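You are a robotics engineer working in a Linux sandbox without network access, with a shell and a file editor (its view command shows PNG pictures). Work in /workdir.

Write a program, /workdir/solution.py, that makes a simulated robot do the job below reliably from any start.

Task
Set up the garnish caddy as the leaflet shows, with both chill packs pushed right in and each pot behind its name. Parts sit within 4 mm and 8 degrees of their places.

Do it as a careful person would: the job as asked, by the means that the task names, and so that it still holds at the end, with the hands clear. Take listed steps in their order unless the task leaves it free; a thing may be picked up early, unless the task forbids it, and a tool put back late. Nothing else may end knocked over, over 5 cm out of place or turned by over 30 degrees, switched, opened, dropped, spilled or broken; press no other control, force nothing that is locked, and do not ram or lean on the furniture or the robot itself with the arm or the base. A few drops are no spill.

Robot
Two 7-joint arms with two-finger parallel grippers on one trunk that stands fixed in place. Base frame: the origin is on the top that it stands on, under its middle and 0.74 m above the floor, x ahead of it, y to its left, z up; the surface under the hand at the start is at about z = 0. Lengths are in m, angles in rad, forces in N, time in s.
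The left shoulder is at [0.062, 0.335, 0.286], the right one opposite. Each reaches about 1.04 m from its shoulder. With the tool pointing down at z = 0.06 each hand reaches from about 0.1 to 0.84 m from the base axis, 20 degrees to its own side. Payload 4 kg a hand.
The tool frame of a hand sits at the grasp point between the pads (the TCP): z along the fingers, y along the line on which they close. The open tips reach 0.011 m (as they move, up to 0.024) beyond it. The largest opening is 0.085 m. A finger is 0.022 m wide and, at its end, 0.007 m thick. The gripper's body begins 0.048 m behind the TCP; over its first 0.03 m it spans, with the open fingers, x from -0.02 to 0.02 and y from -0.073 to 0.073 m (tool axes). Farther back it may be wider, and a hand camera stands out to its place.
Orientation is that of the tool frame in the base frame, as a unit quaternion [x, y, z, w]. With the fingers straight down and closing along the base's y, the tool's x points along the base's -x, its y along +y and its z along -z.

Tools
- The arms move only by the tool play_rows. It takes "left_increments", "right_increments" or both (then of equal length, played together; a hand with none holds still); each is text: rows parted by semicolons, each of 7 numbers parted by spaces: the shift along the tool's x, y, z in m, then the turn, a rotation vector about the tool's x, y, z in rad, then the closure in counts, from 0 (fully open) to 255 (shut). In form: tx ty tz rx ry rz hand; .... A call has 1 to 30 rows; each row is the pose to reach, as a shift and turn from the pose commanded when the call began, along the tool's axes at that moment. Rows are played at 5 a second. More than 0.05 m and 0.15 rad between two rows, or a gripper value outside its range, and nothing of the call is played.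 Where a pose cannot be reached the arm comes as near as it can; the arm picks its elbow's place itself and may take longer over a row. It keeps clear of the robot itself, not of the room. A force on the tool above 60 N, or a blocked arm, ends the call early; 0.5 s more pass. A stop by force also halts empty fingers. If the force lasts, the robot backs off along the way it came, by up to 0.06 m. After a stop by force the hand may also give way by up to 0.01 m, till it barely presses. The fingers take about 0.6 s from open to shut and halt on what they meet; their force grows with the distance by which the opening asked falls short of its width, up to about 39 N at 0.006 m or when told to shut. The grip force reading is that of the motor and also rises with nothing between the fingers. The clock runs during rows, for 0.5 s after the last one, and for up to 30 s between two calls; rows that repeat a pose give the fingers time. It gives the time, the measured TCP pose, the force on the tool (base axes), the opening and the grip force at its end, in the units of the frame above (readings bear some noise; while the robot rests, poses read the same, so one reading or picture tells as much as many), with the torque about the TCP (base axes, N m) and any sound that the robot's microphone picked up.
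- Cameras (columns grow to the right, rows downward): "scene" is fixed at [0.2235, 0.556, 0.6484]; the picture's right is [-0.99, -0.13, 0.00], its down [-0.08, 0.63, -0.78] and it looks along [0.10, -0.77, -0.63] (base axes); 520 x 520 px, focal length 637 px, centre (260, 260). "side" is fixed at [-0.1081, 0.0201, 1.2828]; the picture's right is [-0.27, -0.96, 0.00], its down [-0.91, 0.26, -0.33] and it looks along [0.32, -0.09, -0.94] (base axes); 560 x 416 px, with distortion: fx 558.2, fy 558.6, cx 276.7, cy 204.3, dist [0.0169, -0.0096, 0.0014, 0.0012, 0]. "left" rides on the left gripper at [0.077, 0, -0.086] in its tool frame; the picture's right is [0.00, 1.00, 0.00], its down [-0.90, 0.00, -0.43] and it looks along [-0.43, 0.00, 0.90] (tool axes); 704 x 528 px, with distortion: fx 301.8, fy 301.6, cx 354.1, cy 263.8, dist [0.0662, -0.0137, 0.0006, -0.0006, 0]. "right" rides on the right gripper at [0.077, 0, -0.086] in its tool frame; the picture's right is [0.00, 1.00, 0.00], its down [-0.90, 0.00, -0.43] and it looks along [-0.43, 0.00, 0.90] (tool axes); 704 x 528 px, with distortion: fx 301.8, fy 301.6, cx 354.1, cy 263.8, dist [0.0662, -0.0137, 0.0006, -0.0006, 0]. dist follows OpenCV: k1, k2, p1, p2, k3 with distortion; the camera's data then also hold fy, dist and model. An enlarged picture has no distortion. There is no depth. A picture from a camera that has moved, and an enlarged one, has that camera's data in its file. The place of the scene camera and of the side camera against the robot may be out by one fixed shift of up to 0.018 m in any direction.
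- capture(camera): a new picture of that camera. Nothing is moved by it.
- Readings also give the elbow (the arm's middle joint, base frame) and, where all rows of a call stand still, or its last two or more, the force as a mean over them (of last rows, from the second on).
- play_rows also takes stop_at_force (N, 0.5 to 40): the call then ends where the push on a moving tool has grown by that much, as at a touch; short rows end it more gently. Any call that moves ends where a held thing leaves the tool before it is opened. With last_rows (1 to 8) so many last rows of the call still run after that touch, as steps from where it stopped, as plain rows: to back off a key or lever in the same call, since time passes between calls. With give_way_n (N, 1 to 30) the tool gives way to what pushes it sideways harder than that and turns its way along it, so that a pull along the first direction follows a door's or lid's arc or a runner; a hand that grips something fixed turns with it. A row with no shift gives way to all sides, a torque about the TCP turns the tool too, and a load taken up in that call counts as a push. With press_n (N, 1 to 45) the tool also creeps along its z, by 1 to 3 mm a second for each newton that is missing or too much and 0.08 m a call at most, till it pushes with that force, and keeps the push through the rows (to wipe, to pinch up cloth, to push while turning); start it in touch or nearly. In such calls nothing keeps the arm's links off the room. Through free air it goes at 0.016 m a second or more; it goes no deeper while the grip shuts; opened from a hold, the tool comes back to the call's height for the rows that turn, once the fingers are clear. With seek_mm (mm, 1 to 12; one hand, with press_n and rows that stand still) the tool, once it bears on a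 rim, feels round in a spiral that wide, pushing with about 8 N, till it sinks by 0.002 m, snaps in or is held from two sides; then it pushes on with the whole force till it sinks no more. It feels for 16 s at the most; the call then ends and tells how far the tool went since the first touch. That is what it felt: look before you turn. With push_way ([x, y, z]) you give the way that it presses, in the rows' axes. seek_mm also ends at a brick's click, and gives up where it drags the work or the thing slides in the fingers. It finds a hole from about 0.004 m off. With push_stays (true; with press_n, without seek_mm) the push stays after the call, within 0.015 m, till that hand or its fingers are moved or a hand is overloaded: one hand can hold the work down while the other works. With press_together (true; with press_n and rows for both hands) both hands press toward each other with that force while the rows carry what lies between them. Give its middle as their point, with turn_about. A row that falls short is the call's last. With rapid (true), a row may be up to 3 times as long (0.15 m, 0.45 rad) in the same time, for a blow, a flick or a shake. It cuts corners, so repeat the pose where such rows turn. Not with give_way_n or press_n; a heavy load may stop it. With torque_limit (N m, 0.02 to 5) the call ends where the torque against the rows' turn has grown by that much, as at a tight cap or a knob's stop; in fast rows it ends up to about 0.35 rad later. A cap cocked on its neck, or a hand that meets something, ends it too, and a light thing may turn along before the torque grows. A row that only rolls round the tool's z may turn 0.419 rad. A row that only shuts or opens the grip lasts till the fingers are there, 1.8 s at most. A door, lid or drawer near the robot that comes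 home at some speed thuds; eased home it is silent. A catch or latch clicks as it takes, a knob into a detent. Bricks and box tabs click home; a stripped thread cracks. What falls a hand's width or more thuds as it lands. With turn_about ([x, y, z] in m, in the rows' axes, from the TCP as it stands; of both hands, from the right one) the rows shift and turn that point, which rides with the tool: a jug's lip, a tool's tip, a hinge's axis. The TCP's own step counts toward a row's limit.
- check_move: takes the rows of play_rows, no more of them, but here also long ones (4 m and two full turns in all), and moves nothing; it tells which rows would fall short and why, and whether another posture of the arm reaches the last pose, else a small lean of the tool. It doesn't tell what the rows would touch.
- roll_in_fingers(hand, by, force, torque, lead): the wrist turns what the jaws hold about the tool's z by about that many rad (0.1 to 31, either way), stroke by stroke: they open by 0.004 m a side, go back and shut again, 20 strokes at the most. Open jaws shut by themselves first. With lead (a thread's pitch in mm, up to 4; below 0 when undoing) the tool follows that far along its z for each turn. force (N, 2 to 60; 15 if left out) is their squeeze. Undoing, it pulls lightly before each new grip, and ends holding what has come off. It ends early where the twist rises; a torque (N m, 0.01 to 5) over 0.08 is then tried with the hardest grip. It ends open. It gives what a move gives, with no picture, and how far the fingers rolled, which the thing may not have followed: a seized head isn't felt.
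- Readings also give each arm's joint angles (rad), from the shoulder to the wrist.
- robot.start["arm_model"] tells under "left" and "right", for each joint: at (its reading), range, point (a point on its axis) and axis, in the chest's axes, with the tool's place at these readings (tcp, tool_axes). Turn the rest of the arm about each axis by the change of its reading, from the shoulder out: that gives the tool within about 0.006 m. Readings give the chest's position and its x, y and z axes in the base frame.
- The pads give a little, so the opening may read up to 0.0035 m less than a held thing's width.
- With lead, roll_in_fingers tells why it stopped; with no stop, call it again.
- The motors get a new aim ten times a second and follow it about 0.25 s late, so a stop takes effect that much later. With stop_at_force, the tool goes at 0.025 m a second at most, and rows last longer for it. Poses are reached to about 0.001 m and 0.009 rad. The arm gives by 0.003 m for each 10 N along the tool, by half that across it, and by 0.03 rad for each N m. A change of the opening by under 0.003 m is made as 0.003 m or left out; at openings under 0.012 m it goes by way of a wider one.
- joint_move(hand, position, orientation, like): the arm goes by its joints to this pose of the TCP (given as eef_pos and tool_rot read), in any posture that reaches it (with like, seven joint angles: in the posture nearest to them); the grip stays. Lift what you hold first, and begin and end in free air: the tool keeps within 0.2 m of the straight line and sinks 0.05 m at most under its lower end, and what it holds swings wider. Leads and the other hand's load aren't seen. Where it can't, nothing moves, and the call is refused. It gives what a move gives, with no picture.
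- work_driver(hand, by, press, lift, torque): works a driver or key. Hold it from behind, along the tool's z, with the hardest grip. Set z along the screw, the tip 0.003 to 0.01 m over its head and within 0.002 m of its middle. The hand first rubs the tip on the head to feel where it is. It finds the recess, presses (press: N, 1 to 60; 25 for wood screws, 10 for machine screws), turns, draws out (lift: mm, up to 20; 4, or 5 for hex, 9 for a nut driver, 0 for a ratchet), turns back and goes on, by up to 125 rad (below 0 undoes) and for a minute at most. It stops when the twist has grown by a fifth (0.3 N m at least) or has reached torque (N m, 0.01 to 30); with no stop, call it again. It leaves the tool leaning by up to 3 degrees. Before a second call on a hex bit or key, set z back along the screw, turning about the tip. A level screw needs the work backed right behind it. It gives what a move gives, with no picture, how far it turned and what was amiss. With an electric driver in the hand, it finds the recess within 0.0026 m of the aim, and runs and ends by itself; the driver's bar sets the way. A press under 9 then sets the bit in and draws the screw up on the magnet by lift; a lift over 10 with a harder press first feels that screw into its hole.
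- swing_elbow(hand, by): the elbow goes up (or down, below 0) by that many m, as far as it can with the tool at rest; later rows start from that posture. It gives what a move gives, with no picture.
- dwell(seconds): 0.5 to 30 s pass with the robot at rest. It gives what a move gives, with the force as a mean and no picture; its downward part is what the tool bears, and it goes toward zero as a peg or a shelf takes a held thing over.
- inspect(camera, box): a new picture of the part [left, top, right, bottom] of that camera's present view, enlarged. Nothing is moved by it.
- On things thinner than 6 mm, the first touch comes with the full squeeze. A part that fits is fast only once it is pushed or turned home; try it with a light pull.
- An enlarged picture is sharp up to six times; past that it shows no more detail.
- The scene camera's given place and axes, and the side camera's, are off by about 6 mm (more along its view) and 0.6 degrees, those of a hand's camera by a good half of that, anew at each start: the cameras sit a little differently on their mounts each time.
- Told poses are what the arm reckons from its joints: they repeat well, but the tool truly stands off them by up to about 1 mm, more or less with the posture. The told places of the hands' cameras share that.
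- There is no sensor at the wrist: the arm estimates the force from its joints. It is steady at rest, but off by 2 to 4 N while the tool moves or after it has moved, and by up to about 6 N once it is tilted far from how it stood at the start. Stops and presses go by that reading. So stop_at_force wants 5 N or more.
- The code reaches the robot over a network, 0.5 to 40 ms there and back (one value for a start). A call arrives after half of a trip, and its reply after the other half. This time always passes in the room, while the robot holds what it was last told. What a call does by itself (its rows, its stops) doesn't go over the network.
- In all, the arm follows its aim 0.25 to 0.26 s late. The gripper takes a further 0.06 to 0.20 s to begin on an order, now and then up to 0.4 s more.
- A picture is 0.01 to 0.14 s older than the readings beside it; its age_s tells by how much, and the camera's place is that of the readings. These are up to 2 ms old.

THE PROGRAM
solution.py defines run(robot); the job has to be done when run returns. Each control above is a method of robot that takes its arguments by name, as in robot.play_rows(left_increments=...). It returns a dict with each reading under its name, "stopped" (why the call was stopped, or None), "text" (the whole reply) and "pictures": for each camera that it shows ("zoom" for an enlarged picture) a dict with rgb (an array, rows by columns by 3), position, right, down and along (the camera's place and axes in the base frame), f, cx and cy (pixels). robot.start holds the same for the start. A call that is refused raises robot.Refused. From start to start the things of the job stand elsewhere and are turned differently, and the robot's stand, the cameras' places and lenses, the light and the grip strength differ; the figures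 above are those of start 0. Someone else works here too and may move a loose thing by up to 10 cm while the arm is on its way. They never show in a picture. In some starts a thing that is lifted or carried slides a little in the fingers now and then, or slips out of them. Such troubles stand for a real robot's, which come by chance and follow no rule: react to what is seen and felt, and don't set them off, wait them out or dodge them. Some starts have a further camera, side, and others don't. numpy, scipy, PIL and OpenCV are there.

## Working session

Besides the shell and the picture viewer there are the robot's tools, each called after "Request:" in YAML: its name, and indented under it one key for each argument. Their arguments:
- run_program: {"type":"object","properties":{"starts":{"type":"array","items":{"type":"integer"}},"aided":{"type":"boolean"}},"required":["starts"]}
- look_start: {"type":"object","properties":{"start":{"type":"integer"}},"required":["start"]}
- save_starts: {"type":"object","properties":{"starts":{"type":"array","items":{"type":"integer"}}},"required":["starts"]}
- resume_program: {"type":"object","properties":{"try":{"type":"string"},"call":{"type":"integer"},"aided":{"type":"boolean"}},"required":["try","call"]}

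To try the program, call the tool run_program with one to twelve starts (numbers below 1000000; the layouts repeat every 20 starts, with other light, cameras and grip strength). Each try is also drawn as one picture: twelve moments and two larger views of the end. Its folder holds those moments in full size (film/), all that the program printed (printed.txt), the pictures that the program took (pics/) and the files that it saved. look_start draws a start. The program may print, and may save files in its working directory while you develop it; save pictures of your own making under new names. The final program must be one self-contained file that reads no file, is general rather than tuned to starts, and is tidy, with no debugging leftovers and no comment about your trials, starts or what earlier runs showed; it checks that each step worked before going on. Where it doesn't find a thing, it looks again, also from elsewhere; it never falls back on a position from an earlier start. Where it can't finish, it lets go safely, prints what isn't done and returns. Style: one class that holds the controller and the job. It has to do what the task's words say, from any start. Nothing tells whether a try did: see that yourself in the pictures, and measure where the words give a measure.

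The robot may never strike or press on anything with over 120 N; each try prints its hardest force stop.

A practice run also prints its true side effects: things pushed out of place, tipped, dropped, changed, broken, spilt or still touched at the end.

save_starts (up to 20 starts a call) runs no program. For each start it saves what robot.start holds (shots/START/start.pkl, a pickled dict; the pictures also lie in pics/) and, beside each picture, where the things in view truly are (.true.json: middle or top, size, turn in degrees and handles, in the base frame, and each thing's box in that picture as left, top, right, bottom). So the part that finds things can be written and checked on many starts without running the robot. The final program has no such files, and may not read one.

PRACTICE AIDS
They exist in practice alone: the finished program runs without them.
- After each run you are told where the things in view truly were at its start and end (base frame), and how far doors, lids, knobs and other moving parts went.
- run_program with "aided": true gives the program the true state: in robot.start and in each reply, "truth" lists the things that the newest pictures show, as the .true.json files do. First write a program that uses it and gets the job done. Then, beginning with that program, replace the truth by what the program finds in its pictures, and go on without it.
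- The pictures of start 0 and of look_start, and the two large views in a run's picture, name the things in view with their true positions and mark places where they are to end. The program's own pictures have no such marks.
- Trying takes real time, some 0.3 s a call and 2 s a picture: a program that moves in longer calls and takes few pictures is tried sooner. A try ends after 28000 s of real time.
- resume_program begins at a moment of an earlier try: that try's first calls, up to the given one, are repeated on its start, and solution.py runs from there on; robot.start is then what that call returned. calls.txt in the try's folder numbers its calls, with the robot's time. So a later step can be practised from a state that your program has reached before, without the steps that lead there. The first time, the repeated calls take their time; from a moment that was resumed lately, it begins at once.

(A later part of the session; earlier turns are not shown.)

View /workdir/tmp/m.png

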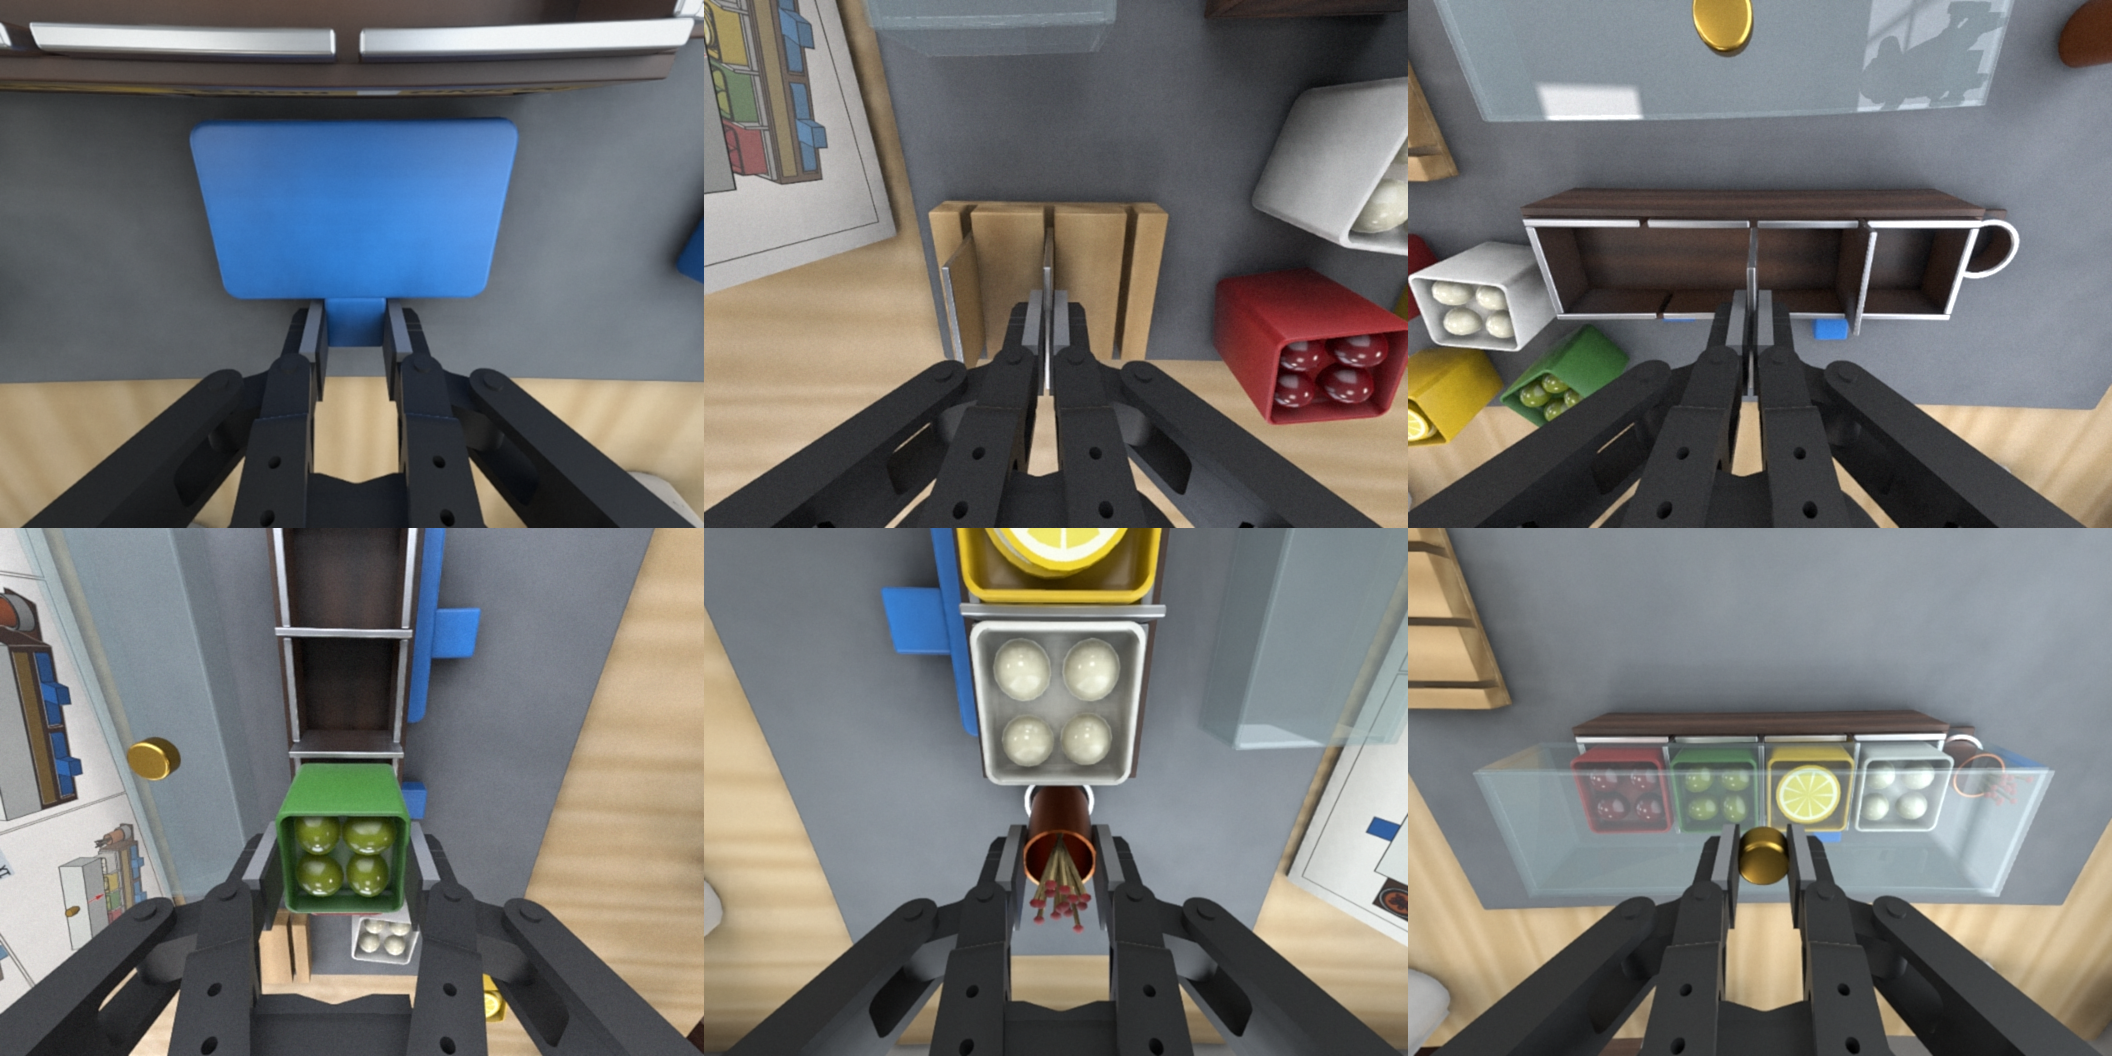

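```bash
cd /workdir; ls; cat base.py kin.py e4.py; cat tmp/geo.py
```

```text
base.py
e1.py
e2.py
e3.py
e4.py
kin.py
pics
runs
shots
solution.py
start0
tmp
z.py
import numpy as np, cv2
from scipy.spatial.transform import Rotation as Rot
from PIL import Image
DOWN=np.diag([-1.,1.,-1.])
def Rz(a): return Rot.from_euler('z',a,degrees=True).as_matrix()
def Ry(a): return Rot.from_euler('y',a,degrees=True).as_matrix()
def Rx(a): return Rot.from_euler('x',a,degrees=True).as_matrix()
class B:
    def __init__(s,robot):
        s.r=robot; s.last=robot.start; s.g={'left':0,'right':0}
    def pose(s,h): return np.array(s.last[h+'_eef_pos']),Rot.from_quat(s.last[h+'_tool_rot']).as_matrix()
    def rows(s,h,p,R,g=None,step=0.04,ang=0.13,hold=0):
        p0,R0=s.pose(h); R=R0 if R is None else R
        d=R0.T@(np.array(p)-p0); w=Rot.from_matrix(R0.T@R).as_rotvec()
        n=max(1,int(np.ceil(max(np.linalg.norm(d)/step,np.linalg.norm(w)/ang))))
        g=s.g[h] if g is None else g
        return [list(d*k/n)+list(w*k/n)+[g] for k in list(range(1,n+1))+[n]*hold]
    def txt(s,rows): return '; '.join(' '.join(f'{v:.5f}' for v in r[:6])+f' {int(r[6])}' for r in rows)
    def move(s,h,p,R=None,g=None,step=0.04,ang=0.13,hold=0,**kw):
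        while True:
            rows=s.rows(h,p,R,g,step,ang,hold)
            s.last=s.r.play_rows(**{h+'_increments':s.txt(rows[:30])},**kw)
            if g is not None: s.g[h]=g
            if len(rows)<=30 or s.last['stopped']: break
        p1,R1=s.pose(h)
        print('move',h,np.round(p,4),'->',p1,'err',np.round((p1-p)*1000,1),'ang',None if R is None else np.round(np.degrees(Rot.from_matrix(R1@R.T).as_rotvec()),2),'F',s.last[h+'_ft_force'],'w',s.last[h+'_width'],s.last[h+'_grasp_force'],'stop',s.last['stopped'],'t',s.last['t'])
        return s.last
    def cam(s,h,pos,along_R):
        s.move(h,np.array(pos)-along_R@np.array([0.077,0,-0.086]),along_R)
    def save(s,name,c,box=None):
        r=s.r.capture(camera=c) if box is None else s.r.inspect(camera=c,box=box)
        p=r['pictures'][c if box is None else 'zoom']
        Image.fromarray(p['rgb']).save(name+'.png')
        import pickle; pickle.dump(p,open(name+'.pkl','wb'))
        return p
class Arm:
    def __init__(s,start,h):
        m=start['arm_model'][h]
        s.q0=np.array(m['at']); s.lim=np.array(m['range']); C=np.array(start['chest axes']).T; c=np.array(start['chest position'])
        s.pt=np.array(m['point'])@C.T+c; s.ax=np.array(m['axis'])@C.T; s.ax/=np.linalg.norm(s.ax,axis=1)[:,None]
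        s.tcp=C@np.array(m['tcp'])+c; s.R=Rot.from_matrix(C@np.array(m['tool_axes']).T).as_matrix()
    def fk(s,q):
        R=np.eye(3);t=np.zeros(3);P=[];A=[]
        for i in range(7):
            P.append(R@s.pt[i]+t);A.append(R@s.ax[i])
            Q=cv2.Rodrigues(s.ax[i]*(q[i]-s.q0[i]))[0]
            t=t+R@(s.pt[i]-Q@s.pt[i]);R=R@Q
        return R@s.tcp+t,R@s.R,np.array(P),np.array(A)
    def ik(s,p,R,q,q3=0.):
        q=np.array(q,float);q[2]=q3;idx=[0,1,3,4,5,6]
        for _ in range(60):
            x,Q,P,A=s.fk(q)
            e=np.r_[p-x,cv2.Rodrigues(R@Q.T)[0].ravel()]
            if np.abs(e).max()<1e-5: break
            J=np.vstack([np.cross(A,x-P).T,A.T])[:,idx]
            d=J.T@np.linalg.solve(J@J.T+1e-5*np.eye(6),e); q[idx]+=d*min(1,0.4/np.abs(d).max())
        return q,np.abs(e).max()
import io,contextlib,pickle
def tip(w): return .024-(.05715-np.sqrt(.05715**2-(w/2-.0058)**2))
def run(robot):
    b=B(robot)
    A={h:Arm(robot.start,h) for h in('left','right')}
    log=open('log.txt','w')
    def P(*a): print(*a,file=log,flush=True)
    yawnow={}
    def jm(h,p,yaw,q3=0):
        R=Rz(yaw)@DOWN; sg=1 if h=='right' else -1
        hd=np.arctan2(p[1]+0.335*sg,p[0]-0.06)
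        q,e=A[h].ik(np.array(p),R,[sg*hd,0.3,0,1.7,0,1.1,np.pi+sg*(np.radians(yaw)-hd)],q3)
        b.last=robot.joint_move(hand=h,position=list(p),orientation=Rot.from_matrix(R).as_quat().tolist(),like=q.tolist()); yawnow[h]=yaw
    def mv(h,p,yaw=None,tilt=0,g=None,hold=2,**kw):
        yaw=yawnow[h] if yaw is None else yaw
        if abs(yaw-yawnow[h])>150: mv(h,(np.array(p)+b.pose(h)[0])/2,(yaw+yawnow[h])/2,tilt,g,0)
        with contextlib.redirect_stdout(log): b.move(h,p,Rz(yaw)@Ry(tilt)@DOWN,g=g,hold=hold,**kw)
        yawnow[h]=yaw
        ex=[l for l in b.last['text'].split('\n') if not l.startswith(('left','right','chest','t:'))]
        if ex: P('   TEXT',ex)
    def unwrap(h,p,yaw):
        sg=1 if h=='right' else -1; hd=np.degrees(np.arctan2(p[1]+0.335*sg,p[0]-0.06))
        q7=(180+sg*(yaw-hd)+180)%360-180
        return hd+sg*(q7-180),abs(q7)
    def best(h,p,yaws): return min((unwrap(h,p,y) for y in yaws),key=lambda a:a[1])[0]
    def truth(c='side'): return robot.capture(camera=c)['truth']
    def snap(h,name,kind):
        r=robot.capture(camera=h); p=r['pictures'][h]; p['tool']=b.pose(h); p['w']=b.last[h+'_width']; p['truth']=r['truth']; pickle.dump(p,open(name+'.pkl','wb')); Image.fromarray(p['rgb']).save(name+'.png')
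        tp,R=b.pose(h); P('W',b.last[h+'_width']); L=r['truth']['things'] if isinstance(r['truth'],dict) else r['truth']
        c=[t for t in L if t['name']==kind]
        if c:
            t=min(c,key=lambda t:np.linalg.norm(t['centre']-tp)); P('SNAP',name,'t',b.last['t'],t['centre'],t['yaw'],t['tilt'],'in tool',(R.T@(t['centre']-tp)*1000).round(1),'el',b.last[h+'_elbow']); return t
    def find(kind,near=None):
        T=robot.start['truth']; L=[t for t in (T['things'] if isinstance(T,dict) else T) if t['name']==kind]
        if kind in moved: return moved[kind]
        return L[0] if near is None else min(L,key=lambda t:np.linalg.norm(np.array(t['centre'][:2])-near[:2]))
    moved={}
    park={'left':([0.4,0.36,0.33],90),'right':([0.5,-0.36,0.35],-90)}
    for h in park: jm(h,*park[h])
    cad=np.array(find('garnish caddy')['centre'])+[0,.0226,0]; cx,cy=cad[:2]
    cnt=lambda w:int(np.clip((.0853-w)/.000335,0,255))
    def pick(h,kind,t,off,yaws,w,wopen,ztip,tag,lift):
        for _ in range(3):
            c=np.array(t['centre'])+Rz(t['yaw'])@off; y=best(h,c,[t['yaw']+a for a in yaws])
            mv(h,[c[0],c[1],.16],y,g=cnt(wopen)); t2=snap(h,tag+'_hover',kind)
            if t2 is None or np.linalg.norm(np.array(t2['centre'])-t['centre'])<.002: break
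            P('MOVED',t,t2); t=t2
        z=ztip+tip(w); mv(h,[c[0],c[1],z+.04]); mv(h,[c[0],c[1],z],step=.01); snap(h,tag+'_open',kind)
        mv(h,[c[0],c[1],z],g=255,hold=3); snap(h,tag+'_shut',kind); mv(h,[c[0],c[1],z+lift],step=.02); snap(h,tag+'_lift',kind)
        return y-t['yaw'],z
    def drop(h,kind,x,y,yaw,z,zhi,zpre,wopen,tag):
        mv(h,[x,y,zhi],yaw,step=.03); snap(h,tag+'_over',kind); mv(h,[x,y,zpre],step=.01); mv(h,[x,y,zpre]); snap(h,tag+'_pre',kind)
        mv(h,[x,y,z-.002],step=.002,hold=0,stop_at_force=7); snap(h,tag+'_in',kind)
        p=b.pose(h)[0]; mv(h,p,g=cnt(wopen),hold=3); mv(h,[p[0],p[1],.17]); moved[kind+'_']=snap(h,tag+'_done',kind)
    # cup aside
    t=find('pick cup')
    if t['centre'][0]<cx and abs(t['centre'][1]-cy)<.14:
        d,z=pick('right','pick cup',t,np.zeros(3),[-t['yaw'],180-t['yaw']],.029,.05,.035,'cupA',.09)
        drop('right','pick cup',cx+.11,cy-.17,yawnow['right'],z,z+.09,z+.01,.05,'cupA'); moved['pick cup']=moved['pick cup_'] or t
    for k,(near,u) in enumerate((([cx+.05,cy-.24],.0545),([cx-.09,cy-.24],-.0545))):
        t=find('chill pack',np.array(near)); h='right' if k==0 else 'left'
        if k==1: mv('right',*park['right'])
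        d,z=pick(h,'chill pack',t,np.array([0,-.035,0]),[90,270],.024,.05,.014,f'pack{k}',.07)
        x0=cx-.0335-.078-.006; yy=cy-u; yaw=unwrap(h,[x0,yy],d-90)[0]
        mv(h,[x0,yy,z+.07],yaw,step=.03); snap(h,f'pack{k}_over','chill pack'); mv(h,[x0,yy,z+.0068],step=.01); mv(h,[x0,yy,z+.0068]); snap(h,f'pack{k}_pre','chill pack')
        mv(h,[x0+.02,yy,z+.0068],step=.002,hold=0,stop_at_force=7); snap(h,f'pack{k}_mouth','chill pack')
        mv(h,[x0+.055,yy,z+.0068],step=.004,hold=0,stop_at_force=7)
        mv(h,[x0+.076,yy,z+.0068],step=.001,hold=0,stop_at_force=14); snap(h,f'pack{k}_in','chill pack'); snap(h,f'cad{k}','garnish caddy')
        p=b.pose(h)[0]; mv(h,p,g=cnt(.045),hold=3); mv(h,[p[0]-.01,p[1],.17]); snap(h,f'pack{k}_done','chill pack')
    h='left'
    for k in range(3):
        t=find('divider',np.array([cx+.055+.035*k,cy+.22]))
        d,z=pick(h,'divider',t,np.zeros(3),[90,270],.003,.02,.043,f'div{k}',.065)
        yy=cy+.0536*(k-1); drop(h,'divider',cx,yy,best(h,[cx,yy],[0,180]),z+.023,z+.065,z+.056,.02,f'div{k}')
    for k,n in enumerate(['cherry','olive','lemon','onion']):
        t=find(n+' pot'); h='left' if np.hypot(t['centre'][0]-.06,t['centre'][1]-.335)>.24 else 'right'
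        if h=='right': mv('left',*park['left'])
        ys=[0,180] if abs(np.sin(np.radians(t['yaw'])))<.7 else [90,270]
        if n!='cherry': ys=[a+90 for a in ys]
        d,z=pick(h,n+' pot',t,np.zeros(3),ys,.048,.066,.045,n,.085)
        yy=cy+.0536*(1.5-k); drop(h,n+' pot',cx,yy,best(h,[cx,yy],[90,270]),z+.028,z+.085,z+.075,.066,n)
        if h=='right': mv('right',*park['right'])
    mv('left',*park['left']); h='right'
    t=find('pick cup'); d,z=pick(h,'pick cup',t,np.zeros(3),[90-t['yaw'],270-t['yaw']],.029,.05,.042,'cup',.09)
    drop(h,'pick cup',cx,cy-.14,-90,z+.006,z+.09,z+.03,.05,'cup')
    t=find('clear hood'); d,z=pick(h,'clear hood',t,np.zeros(3),[90,270],.021,.05,.054,'hood',.09)
    drop(h,'clear hood',cx,cy,unwrap(h,[cx,cy],d-90)[0],z+.05,z+.09,z+.08,.05,'hood')
    mv(h,*park[h])
import pickle,numpy as np,cv2
from scipy.spatial.transform import Rotation as Rot
from scipy.optimize import least_squares
from scipy.ndimage import map_coordinates,gaussian_filter1d
from PIL import Image
D='/workdir/runs/006_start0/'
class V:
    def __init__(s,n,d=D):
        p=pickle.load(open(d+n+'.pkl','rb')); s.n=n; s.rgb=p['rgb'].astype(np.float32)
        s.R0=Rot.from_matrix(np.column_stack([p['right'],p['down'],p['along']])).as_matrix(); s.p0=p['position']
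        s.f=np.array([p['f'],p.get('fy',p['f'])]); s.c=np.array([p['cx'],p['cy']]); s.k=p.get('dist',np.zeros(5)); s.zoom='dist' not in p
    def cam(s,m): return s.R0@Rot.from_rotvec(m[3:6]).as_matrix(), s.p0+s.R0@m[:3]
    def proj(s,X,m,off=(-.5,-.5)):
        R,p=s.cam(m); c=(X-p)@R; x,y=c[...,0]/c[...,2],c[...,1]/c[...,2]; k=s.k; r2=x*x+y*y; f=1+k[0]*r2+k[1]*r2*r2
        return np.stack([x*f+2*k[2]*x*y+k[3]*(r2+2*x*x),y*f+k[2]*(r2+2*y*y)+2*k[3]*x*y],-1)*s.f+s.c+off[s.zoom]
    def sample(s,uv): return cv2.remap(s.rgb,uv[...,0].astype(np.float32),uv[...,1].astype(np.float32),cv2.INTER_LINEAR)
    def ortho(s,m,o,a,b,na,nb):
        i,j=np.meshgrid(np.arange(na)-na//2,np.arange(nb)-nb//2)
        return s.sample(s.proj(np.array(o)+i[...,None]*np.array(a)+j[...,None]*np.array(b),m)).astype(np.uint8)
def seg(a,b,n,out):
    t=(np.arange(n)+.5)/n; P=np.array(a)+t[:,None]*(np.array(b)-np.array(a)); return P,np.tile(out,(n,1))
def rim(g):
    a,b,t,pitch,s,ai,z=g; E=[]
    for sv in(-1,1):
        ends=[-a,-pitch-s,-pitch+s,-s,s,pitch-s,pitch+s,a]
        for k in range(4):
            u0,u1=ends[2*k],ends[2*k+1]
            E.append(seg([u0+.004,sv*b,z],[u1-.004,sv*b,z],10,[0,sv,0])); E.append(seg([u0+.004,sv*(b-t),z],[u1-.004,sv*(b-t),z],10,[0,-sv,0]))
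            E.append(seg([u0,sv*(b-t*.3),z],[u0,sv*(b-t*.7),z],3,[-1,0,0])); E.append(seg([u1,sv*(b-t*.3),z],[u1,sv*(b-t*.7),z],3,[1,0,0]))
        E.append(seg([sv*a,-.02,z],[sv*a,.02,z],12,[sv,0,0])); E.append(seg([sv*ai,-.02,z],[sv*ai,.02,z],12,[-sv,0,0]))
    return np.vstack([e[0] for e in E]),np.vstack([e[1] for e in E])
def place(P,x): return P@Rot.from_euler('z',x[2]).as_matrix().T+[x[0],x[1],.012]
def measure(v,m,P,N,rng):
    t=np.linspace(-rng,rng,41); uv=v.proj(P[:,None]+t[:,None]*N[:,None],m)
    I=v.sample(uv).mean(-1); g=-gaussian_filter1d(I,1.5,axis=1,order=1)
    k=g[:,1:-1].argmax(1)+1; i=np.arange(len(P)); a,b,c=g[i,k-1],g[i,k],g[i,k+1]
    d=t[k]+np.clip(.5*(a-c)/(a-2*b+c-1e-9),-1,1)*(t[1]-t[0])
    q=v.proj(P+d[:,None]*N,m); T=np.cross(N,[0,0,1]); tt=v.proj(P+d[:,None]*N+T*1e-4,m)-q; n=np.stack([-tt[:,1],tt[:,0]],1); n/=np.linalg.norm(n,axis=1)[:,None]
    h,w=v.rgb.shape[:2]; ok=(uv.min(1)>2).all(1)&(uv.max(1)<[w-3,h-3]).all(1)&(b/(t[1]-t[0])>40/0.001)
    sc=np.linalg.norm(P-v.p0,axis=1)/v.f[0]
    return ok,q,n*sc[:,None]*1000
if __name__=='__main__':
  for names in (['v00','v01','v02','v03','v04','v06'],[f'v0{i}z{k}' for i in(1,2,3,4) for k in range(3)]+['v06z1']):
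    Vs=[V(n) for n in names]
    x=np.r_[np.zeros(6),.36,-.095,-np.pi/2,.110,.029,.003,.054,.002,.107,.056]
    for it,rng in enumerate([.006,.005,.004,.003,.002,.002,.0015,.0015,.001]):
        P,N=rim(x[9:]); M=[measure(v,x[:6],place(P,x[6:9]),place(N,[0,0,x[8]])*[1,1,0],rng) for v in Vs]
        free=np.arange(9) if it<3 else np.arange(15)
        def res(y):
            z=x.copy(); z[free]=y; P=place(rim(z[9:])[0],z[6:9])
            return np.concatenate([((v.proj(P,z[:6])-q)*n).sum(1)[ok] for v,(ok,q,n) in zip(Vs,M)])
        r=least_squares(res,x[free],loss='cauchy',f_scale=rng*200,x_scale=1e-3); x[free]=r.x
    print((x*1000).round(2),np.degrees(x[8]),len(r.fun),np.median(np.abs(r.fun)))
    np.save('/workdir/tmp/xr.npy',x)
```

```bash
cd /workdir; cat tmp/orth.py tmp/mont.py z.py; ls runs runs/006_start0 runs/008_start0 | head -150; cat shots/0/pics/000_scene.true.json | head -c 3000
```

```text
from geo import *
x=np.load('xr.npy'); m=x[:6]; cx,cy=x[6:8]
def grid(im,step,res,gain=1):
    im=np.clip(im.astype(float)*gain,0,255).astype(np.uint8); h,w=im.shape[:2]
    for k in range(-60,61):
        a=int(round(w//2+k*step/res)); b=int(round(h//2+k*step/res))
        if 0<=a<w: cv2.line(im,(a,0),(a,10),(255,255,0),1); cv2.line(im,(a,h-10),(a,h),(255,255,0),1); im[::6,a]=(255,255,0); k%2 or cv2.putText(im,str(int(k*step)),(a+1,22),0,.4,(255,255,0))
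        if 0<=b<h: im[b,::6]=(255,255,0); k%2 or cv2.putText(im,str(int(k*step)),(2,b-2),0,.4,(255,255,0))
    return im
r=.125e-3
def o(n,c,a,b,gain=1,res=r,mm=None): return grid(V(n).ortho(m if mm is None else mm,c,np.array(a)*res,np.array(b)*res,660,520),5,res*1e3,gain)
if __name__=='__main__':
  ims=[o('v05z0',[cx-.0335,cy+.08,.037],[0,-1,0],[0,0,-1],2.2),o('v05z1',[cx-.0335,cy,.037],[0,-1,0],[0,0,-1],2.2),o('v05z2',[cx-.0335,cy-.1,.037],[0,-1,0],[0,0,-1],2.2),
   o('v09z0',[cx,cy-.135,.034],[0,-1,0],[-1,0,0]),o('v06z0',[.25,-.161,.058],[0,-1,0],[-1,0,0]),o('v10z0',[.393,-.334,.028],[.0698,-.9976,0],[-.9976,-.0698,0],1,.2e-3)]
  Image.fromarray(np.vstack([np.hstack(ims[:3]),np.hstack(ims[3:])])).save('m.png')
import sys
from PIL import Image
# usage: mont.py dir cols rot names...
d,cols,rot=sys.argv[1],int(sys.argv[2]),int(sys.argv[3]); a=[Image.open(d+'/'+n+'.png').convert('RGB').rotate(rot) for n in sys.argv[4:]]
w=max(x.width for x in a);h=max(x.height for x in a)
W=Image.new('RGB',(w*cols,h*((len(a)+cols-1)//cols)))
for i,x in enumerate(a): W.paste(x,((i%cols)*w,(i//cols)*h))
W.save('/workdir/tmp/m.png')
def proj(p,X):
    d=np.array(X)-p['position']; z=d@p['along']; x,y=d@p['right']/z,d@p['down']/z
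    k=p.get('dist',np.zeros(5)); r2=x*x+y*y; f=1+k[0]*r2+k[1]*r2*r2
    return np.array([p['cx']+p['f']*x*f,p['cy']+p.get('fy',p['f'])*y*f])
def zoom(b,name,h,X,half):
    p,R=b.pose(h)
    c=dict(b.r.start['pictures'][h]); c['position']=p+R@np.array([0.077,0,-0.086]); c['right']=R[:,1]; c['down']=R@np.array([-.902,0,-.431]); c['along']=R@np.array([-.431,0,.902])
    u,v=proj(c,X); hw=half*c['f']/np.linalg.norm(c['position']-X)
    box=[int(max(0,u-hw)),int(max(0,v-hw*.75)),int(min(704,u+hw)),int(min(528,v+hw*.75))]
    try: b.save(name,h,box)
    except Exception as e: print(name,e)
runs:
002_start0
003_start4
004_start0
005_start0
006_start0
007_start0
008_start0
009_start1
009_start12
009_start18
009_start21
009_start26
009_start6
009_start8
009_start9
010_start1

runs/006_start0:
calls.txt
film
film.png
g0.pkl
g0.png
g1.pkl
g1.png
g2.pkl
g2.png
g3.pkl
g3.png
gs0.pkl
gs0.png
gs1.pkl
gs1.png
gs2.pkl
gs2.png
gs3.pkl
gs3.png
pics
printed.txt
solution.py
v00.pkl
v00.png
v01.pkl
v01.png
v01z0.pkl
v01z0.png
v01z1.pkl
v01z1.png
v01z2.pkl
v01z2.png
v02.pkl
v02.png
v02z0.pkl
v02z0.png
v02z1.pkl
v02z1.png
v02z2.pkl
v02z2.png
v03.pkl
v03.png
v03z0.pkl
v03z0.png
v03z1.pkl
v03z1.png
v03z2.pkl
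v03z2.png
v04.pkl
v04.png
v04z0.pkl
v04z0.png
v04z1.pkl
v04z1.png
v04z2.pkl
v04z2.png
v05.pkl
v05.png
v05z0.pkl
v05z0.png
v05z1.pkl
v05z1.png
v05z2.pkl
v05z2.png
v06.pkl
v06.png
v06z0.pkl
v06z0.png
v06z1.pkl
v06z1.png
v07.pkl
v07.png
v07z0.pkl
v07z0.png
v07z1.pkl
v07z1.png
v07z2.pkl
v07z2.png
v08.pkl
v08.png
v08z0.pkl
v08z0.png
v08z1.pkl
v08z1.png
v09.pkl
v09.png
v09z0.pkl
v09z0.png
v09z1.pkl
v09z1.png
v10.pkl
v10.png
v10z0.pkl
v10z0.png
v10z1.pkl
v10z1.png
v11.pkl
v11.png
v11z0.pkl
v11z0.png
v11z1.pkl
v11z1.png
v12.pkl
v12.png
v13.pkl
v13.png
v13z0.pkl
v13z0.png
v14.pkl
v14.png
v14z0.pkl
v14z0.png
v15.pkl
v15.png
v15z0.pkl
v15z0.png
v15z1.pkl
v15z1.png
v15z2.pkl
v15z2.png
v15z3.pkl
v15z3.png
v16.pkl
v16.png
v16z0.pkl
v16z0.png
v16z1.pkl
v16z1.png
v16z2.pkl
v16z2.png
v16z3.pkl
{"time_s": 0.0, "things": [{"name": "chill pack", "centre": [0.275, -0.332, 0.02], "size": [0.099, 0.086, 0.016], "yaw": -94.0, "tilt": 0, "foot_top_z": [0.012, 0.028], "box": [274, 197, 329, 240]}, {"name": "chill pack", "centre": [0.393, -0.334, 0.02], "size": [0.099, 0.086, 0.016], "yaw": -86.0, "tilt": 0, "foot_top_z": [0.012, 0.028], "box": [208, 193, 261, 233]}, {"name": "divider", "centre": [0.415, 0.125, 0.039], "size": [0.003, 0.058, 0.044], "yaw": 0.0, "tilt": 0, "foot_top_z": [0.017, 0.061], "box": [143, 388, 161, 449]}, {"name": "divider", "centre": [0.45, 0.125, 0.039], "size": [0.003, 0.058, 0.044], "yaw": 0.0, "tilt": 0, "foot_top_z": [0.017, 0.061], "box": [113, 385, 133, 446]}, {"name": "divider", "centre": [0.485, 0.125, 0.039], "size": [0.003, 0.058, 0.044], "yaw": 0.0, "tilt": 0, "foot_top_z": [0.017, 0.061], "box": [83, 382, 105, 441]}, {"name": "cherry pot", "centre": [0.335, 0.145, 0.037], "size": [0.048, 0.048, 0.05], "yaw": -80.0, "tilt": 0, "foot_top_z": [0.012, 0.062], "box":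 [194, 411, 239, 474]}, {"name": "olive pot", "centre": [0.257, 0.042, 0.037], "size": [0.048, 0.048, 0.05], "yaw": -56.0, "tilt": 0, "foot_top_z": [0.012, 0.062], "box": [269, 349, 320, 412]}, {"name": "lemon pot", "centre": [0.243, 0.145, 0.037], "size": [0.048, 0.048, 0.05], "yaw": -85.0, "tilt": 0, "foot_top_z": [0.012, 0.062], "box": [276, 420, 322, 484]}, {"name": "onion pot", "centre": [0.33, 0.067, 0.037], "size": [0.048, 0.048, 0.05], "yaw": -98.0, "tilt": 0, "foot_top_z": [0.012, 0.062], "box": [208, 359, 256, 420]}, {"name": "clear hood", "centre": [0.467, -0.085, 0.042], "size": [0.227, 0.066, 0.059], "yaw": -88.0, "tilt": 0, "foot_top_z": [0.012, 0.071], "box": [111, 240, 194, 370]}, {"name": "pick cup", "centre": [0.25, -0.161, 0.046], "size": [0.03, 0.029, 0.068], "yaw": 166.0, "tilt": 0, "foot_top_z": [0.012, 0.08], "box": [300, 248, 322, 295]}, {"name": "caddy leaflet", "centre": [0.625, -0.105, 0.133], "size": [0.42, 0.193, 0.265], "yaw": -90.0, "tilt": 0, "foot_top_z": [0.0, 0.265], "box": [0, 72, 157, 416]}, {"name": "garnish caddy", "centre": [0.36, -0.118, 0.04], "size": [0.273, 0.067, 0.056], "yaw": -90.0, "tilt": 0, "foot_top_z": [0.012, 0.068], "box": [190, 234, 264, 369]}, {"name": "grey prep board", "centre": [0.355, -0.105, 0.006], "size": [0.58, 0.32, 0.012], "yaw": -90.0, "tilt": 0, "foot_top_z": [0.0, 0.012], "box": [58, 194, 350, 506]}, {"name": "divider block", "centre": [0.45, 0.125, 0.022], "size": [0.08, 0.1, 0.02], "yaw": -90.0, "tilt": 0, "foot_top_z": [0.012, 0.032], "box": [72, 390, 175, 464]}]}
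```

View /workdir/runs/006_start0/v00.png

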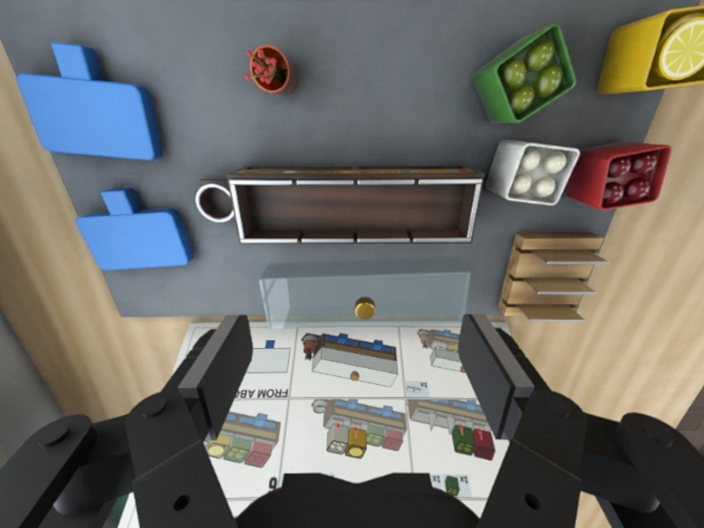

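View /workdir/runs/008_start0/film.png

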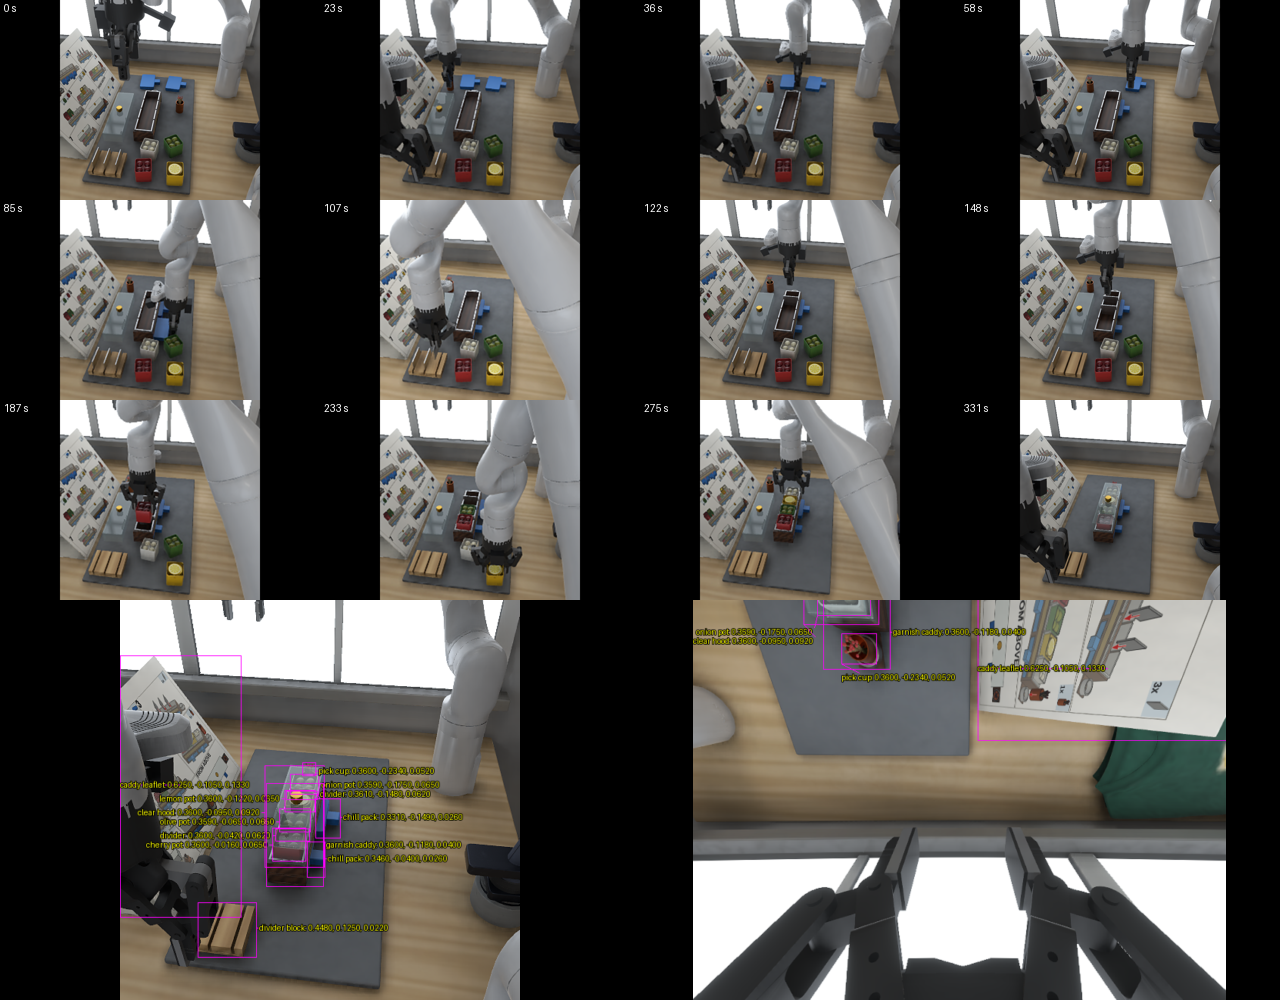

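View /workdir/start0/pics/000_side.png

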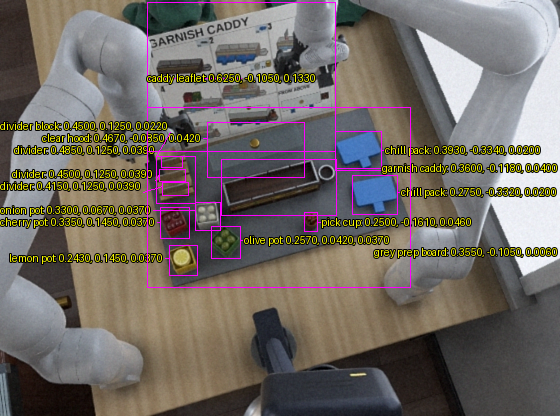

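```bash
cd /workdir; python3 tmp/mont.py runs/008_start0 3 0 pack0_hover pack0_shut pack0_pre div0_hover div0_shut div1_pre cherry_hover cherry_shut olive_pre; cp tmp/m.png tmp/m1.png;  python3 tmp/mont.py runs/008_start0 3 0 onion_hover onion_pre onion_done cup_hover cup_shut cup_pre hood_hover hood_pre hood_done; cp tmp/m.png tmp/m2.png
```

```text
(no output)
```

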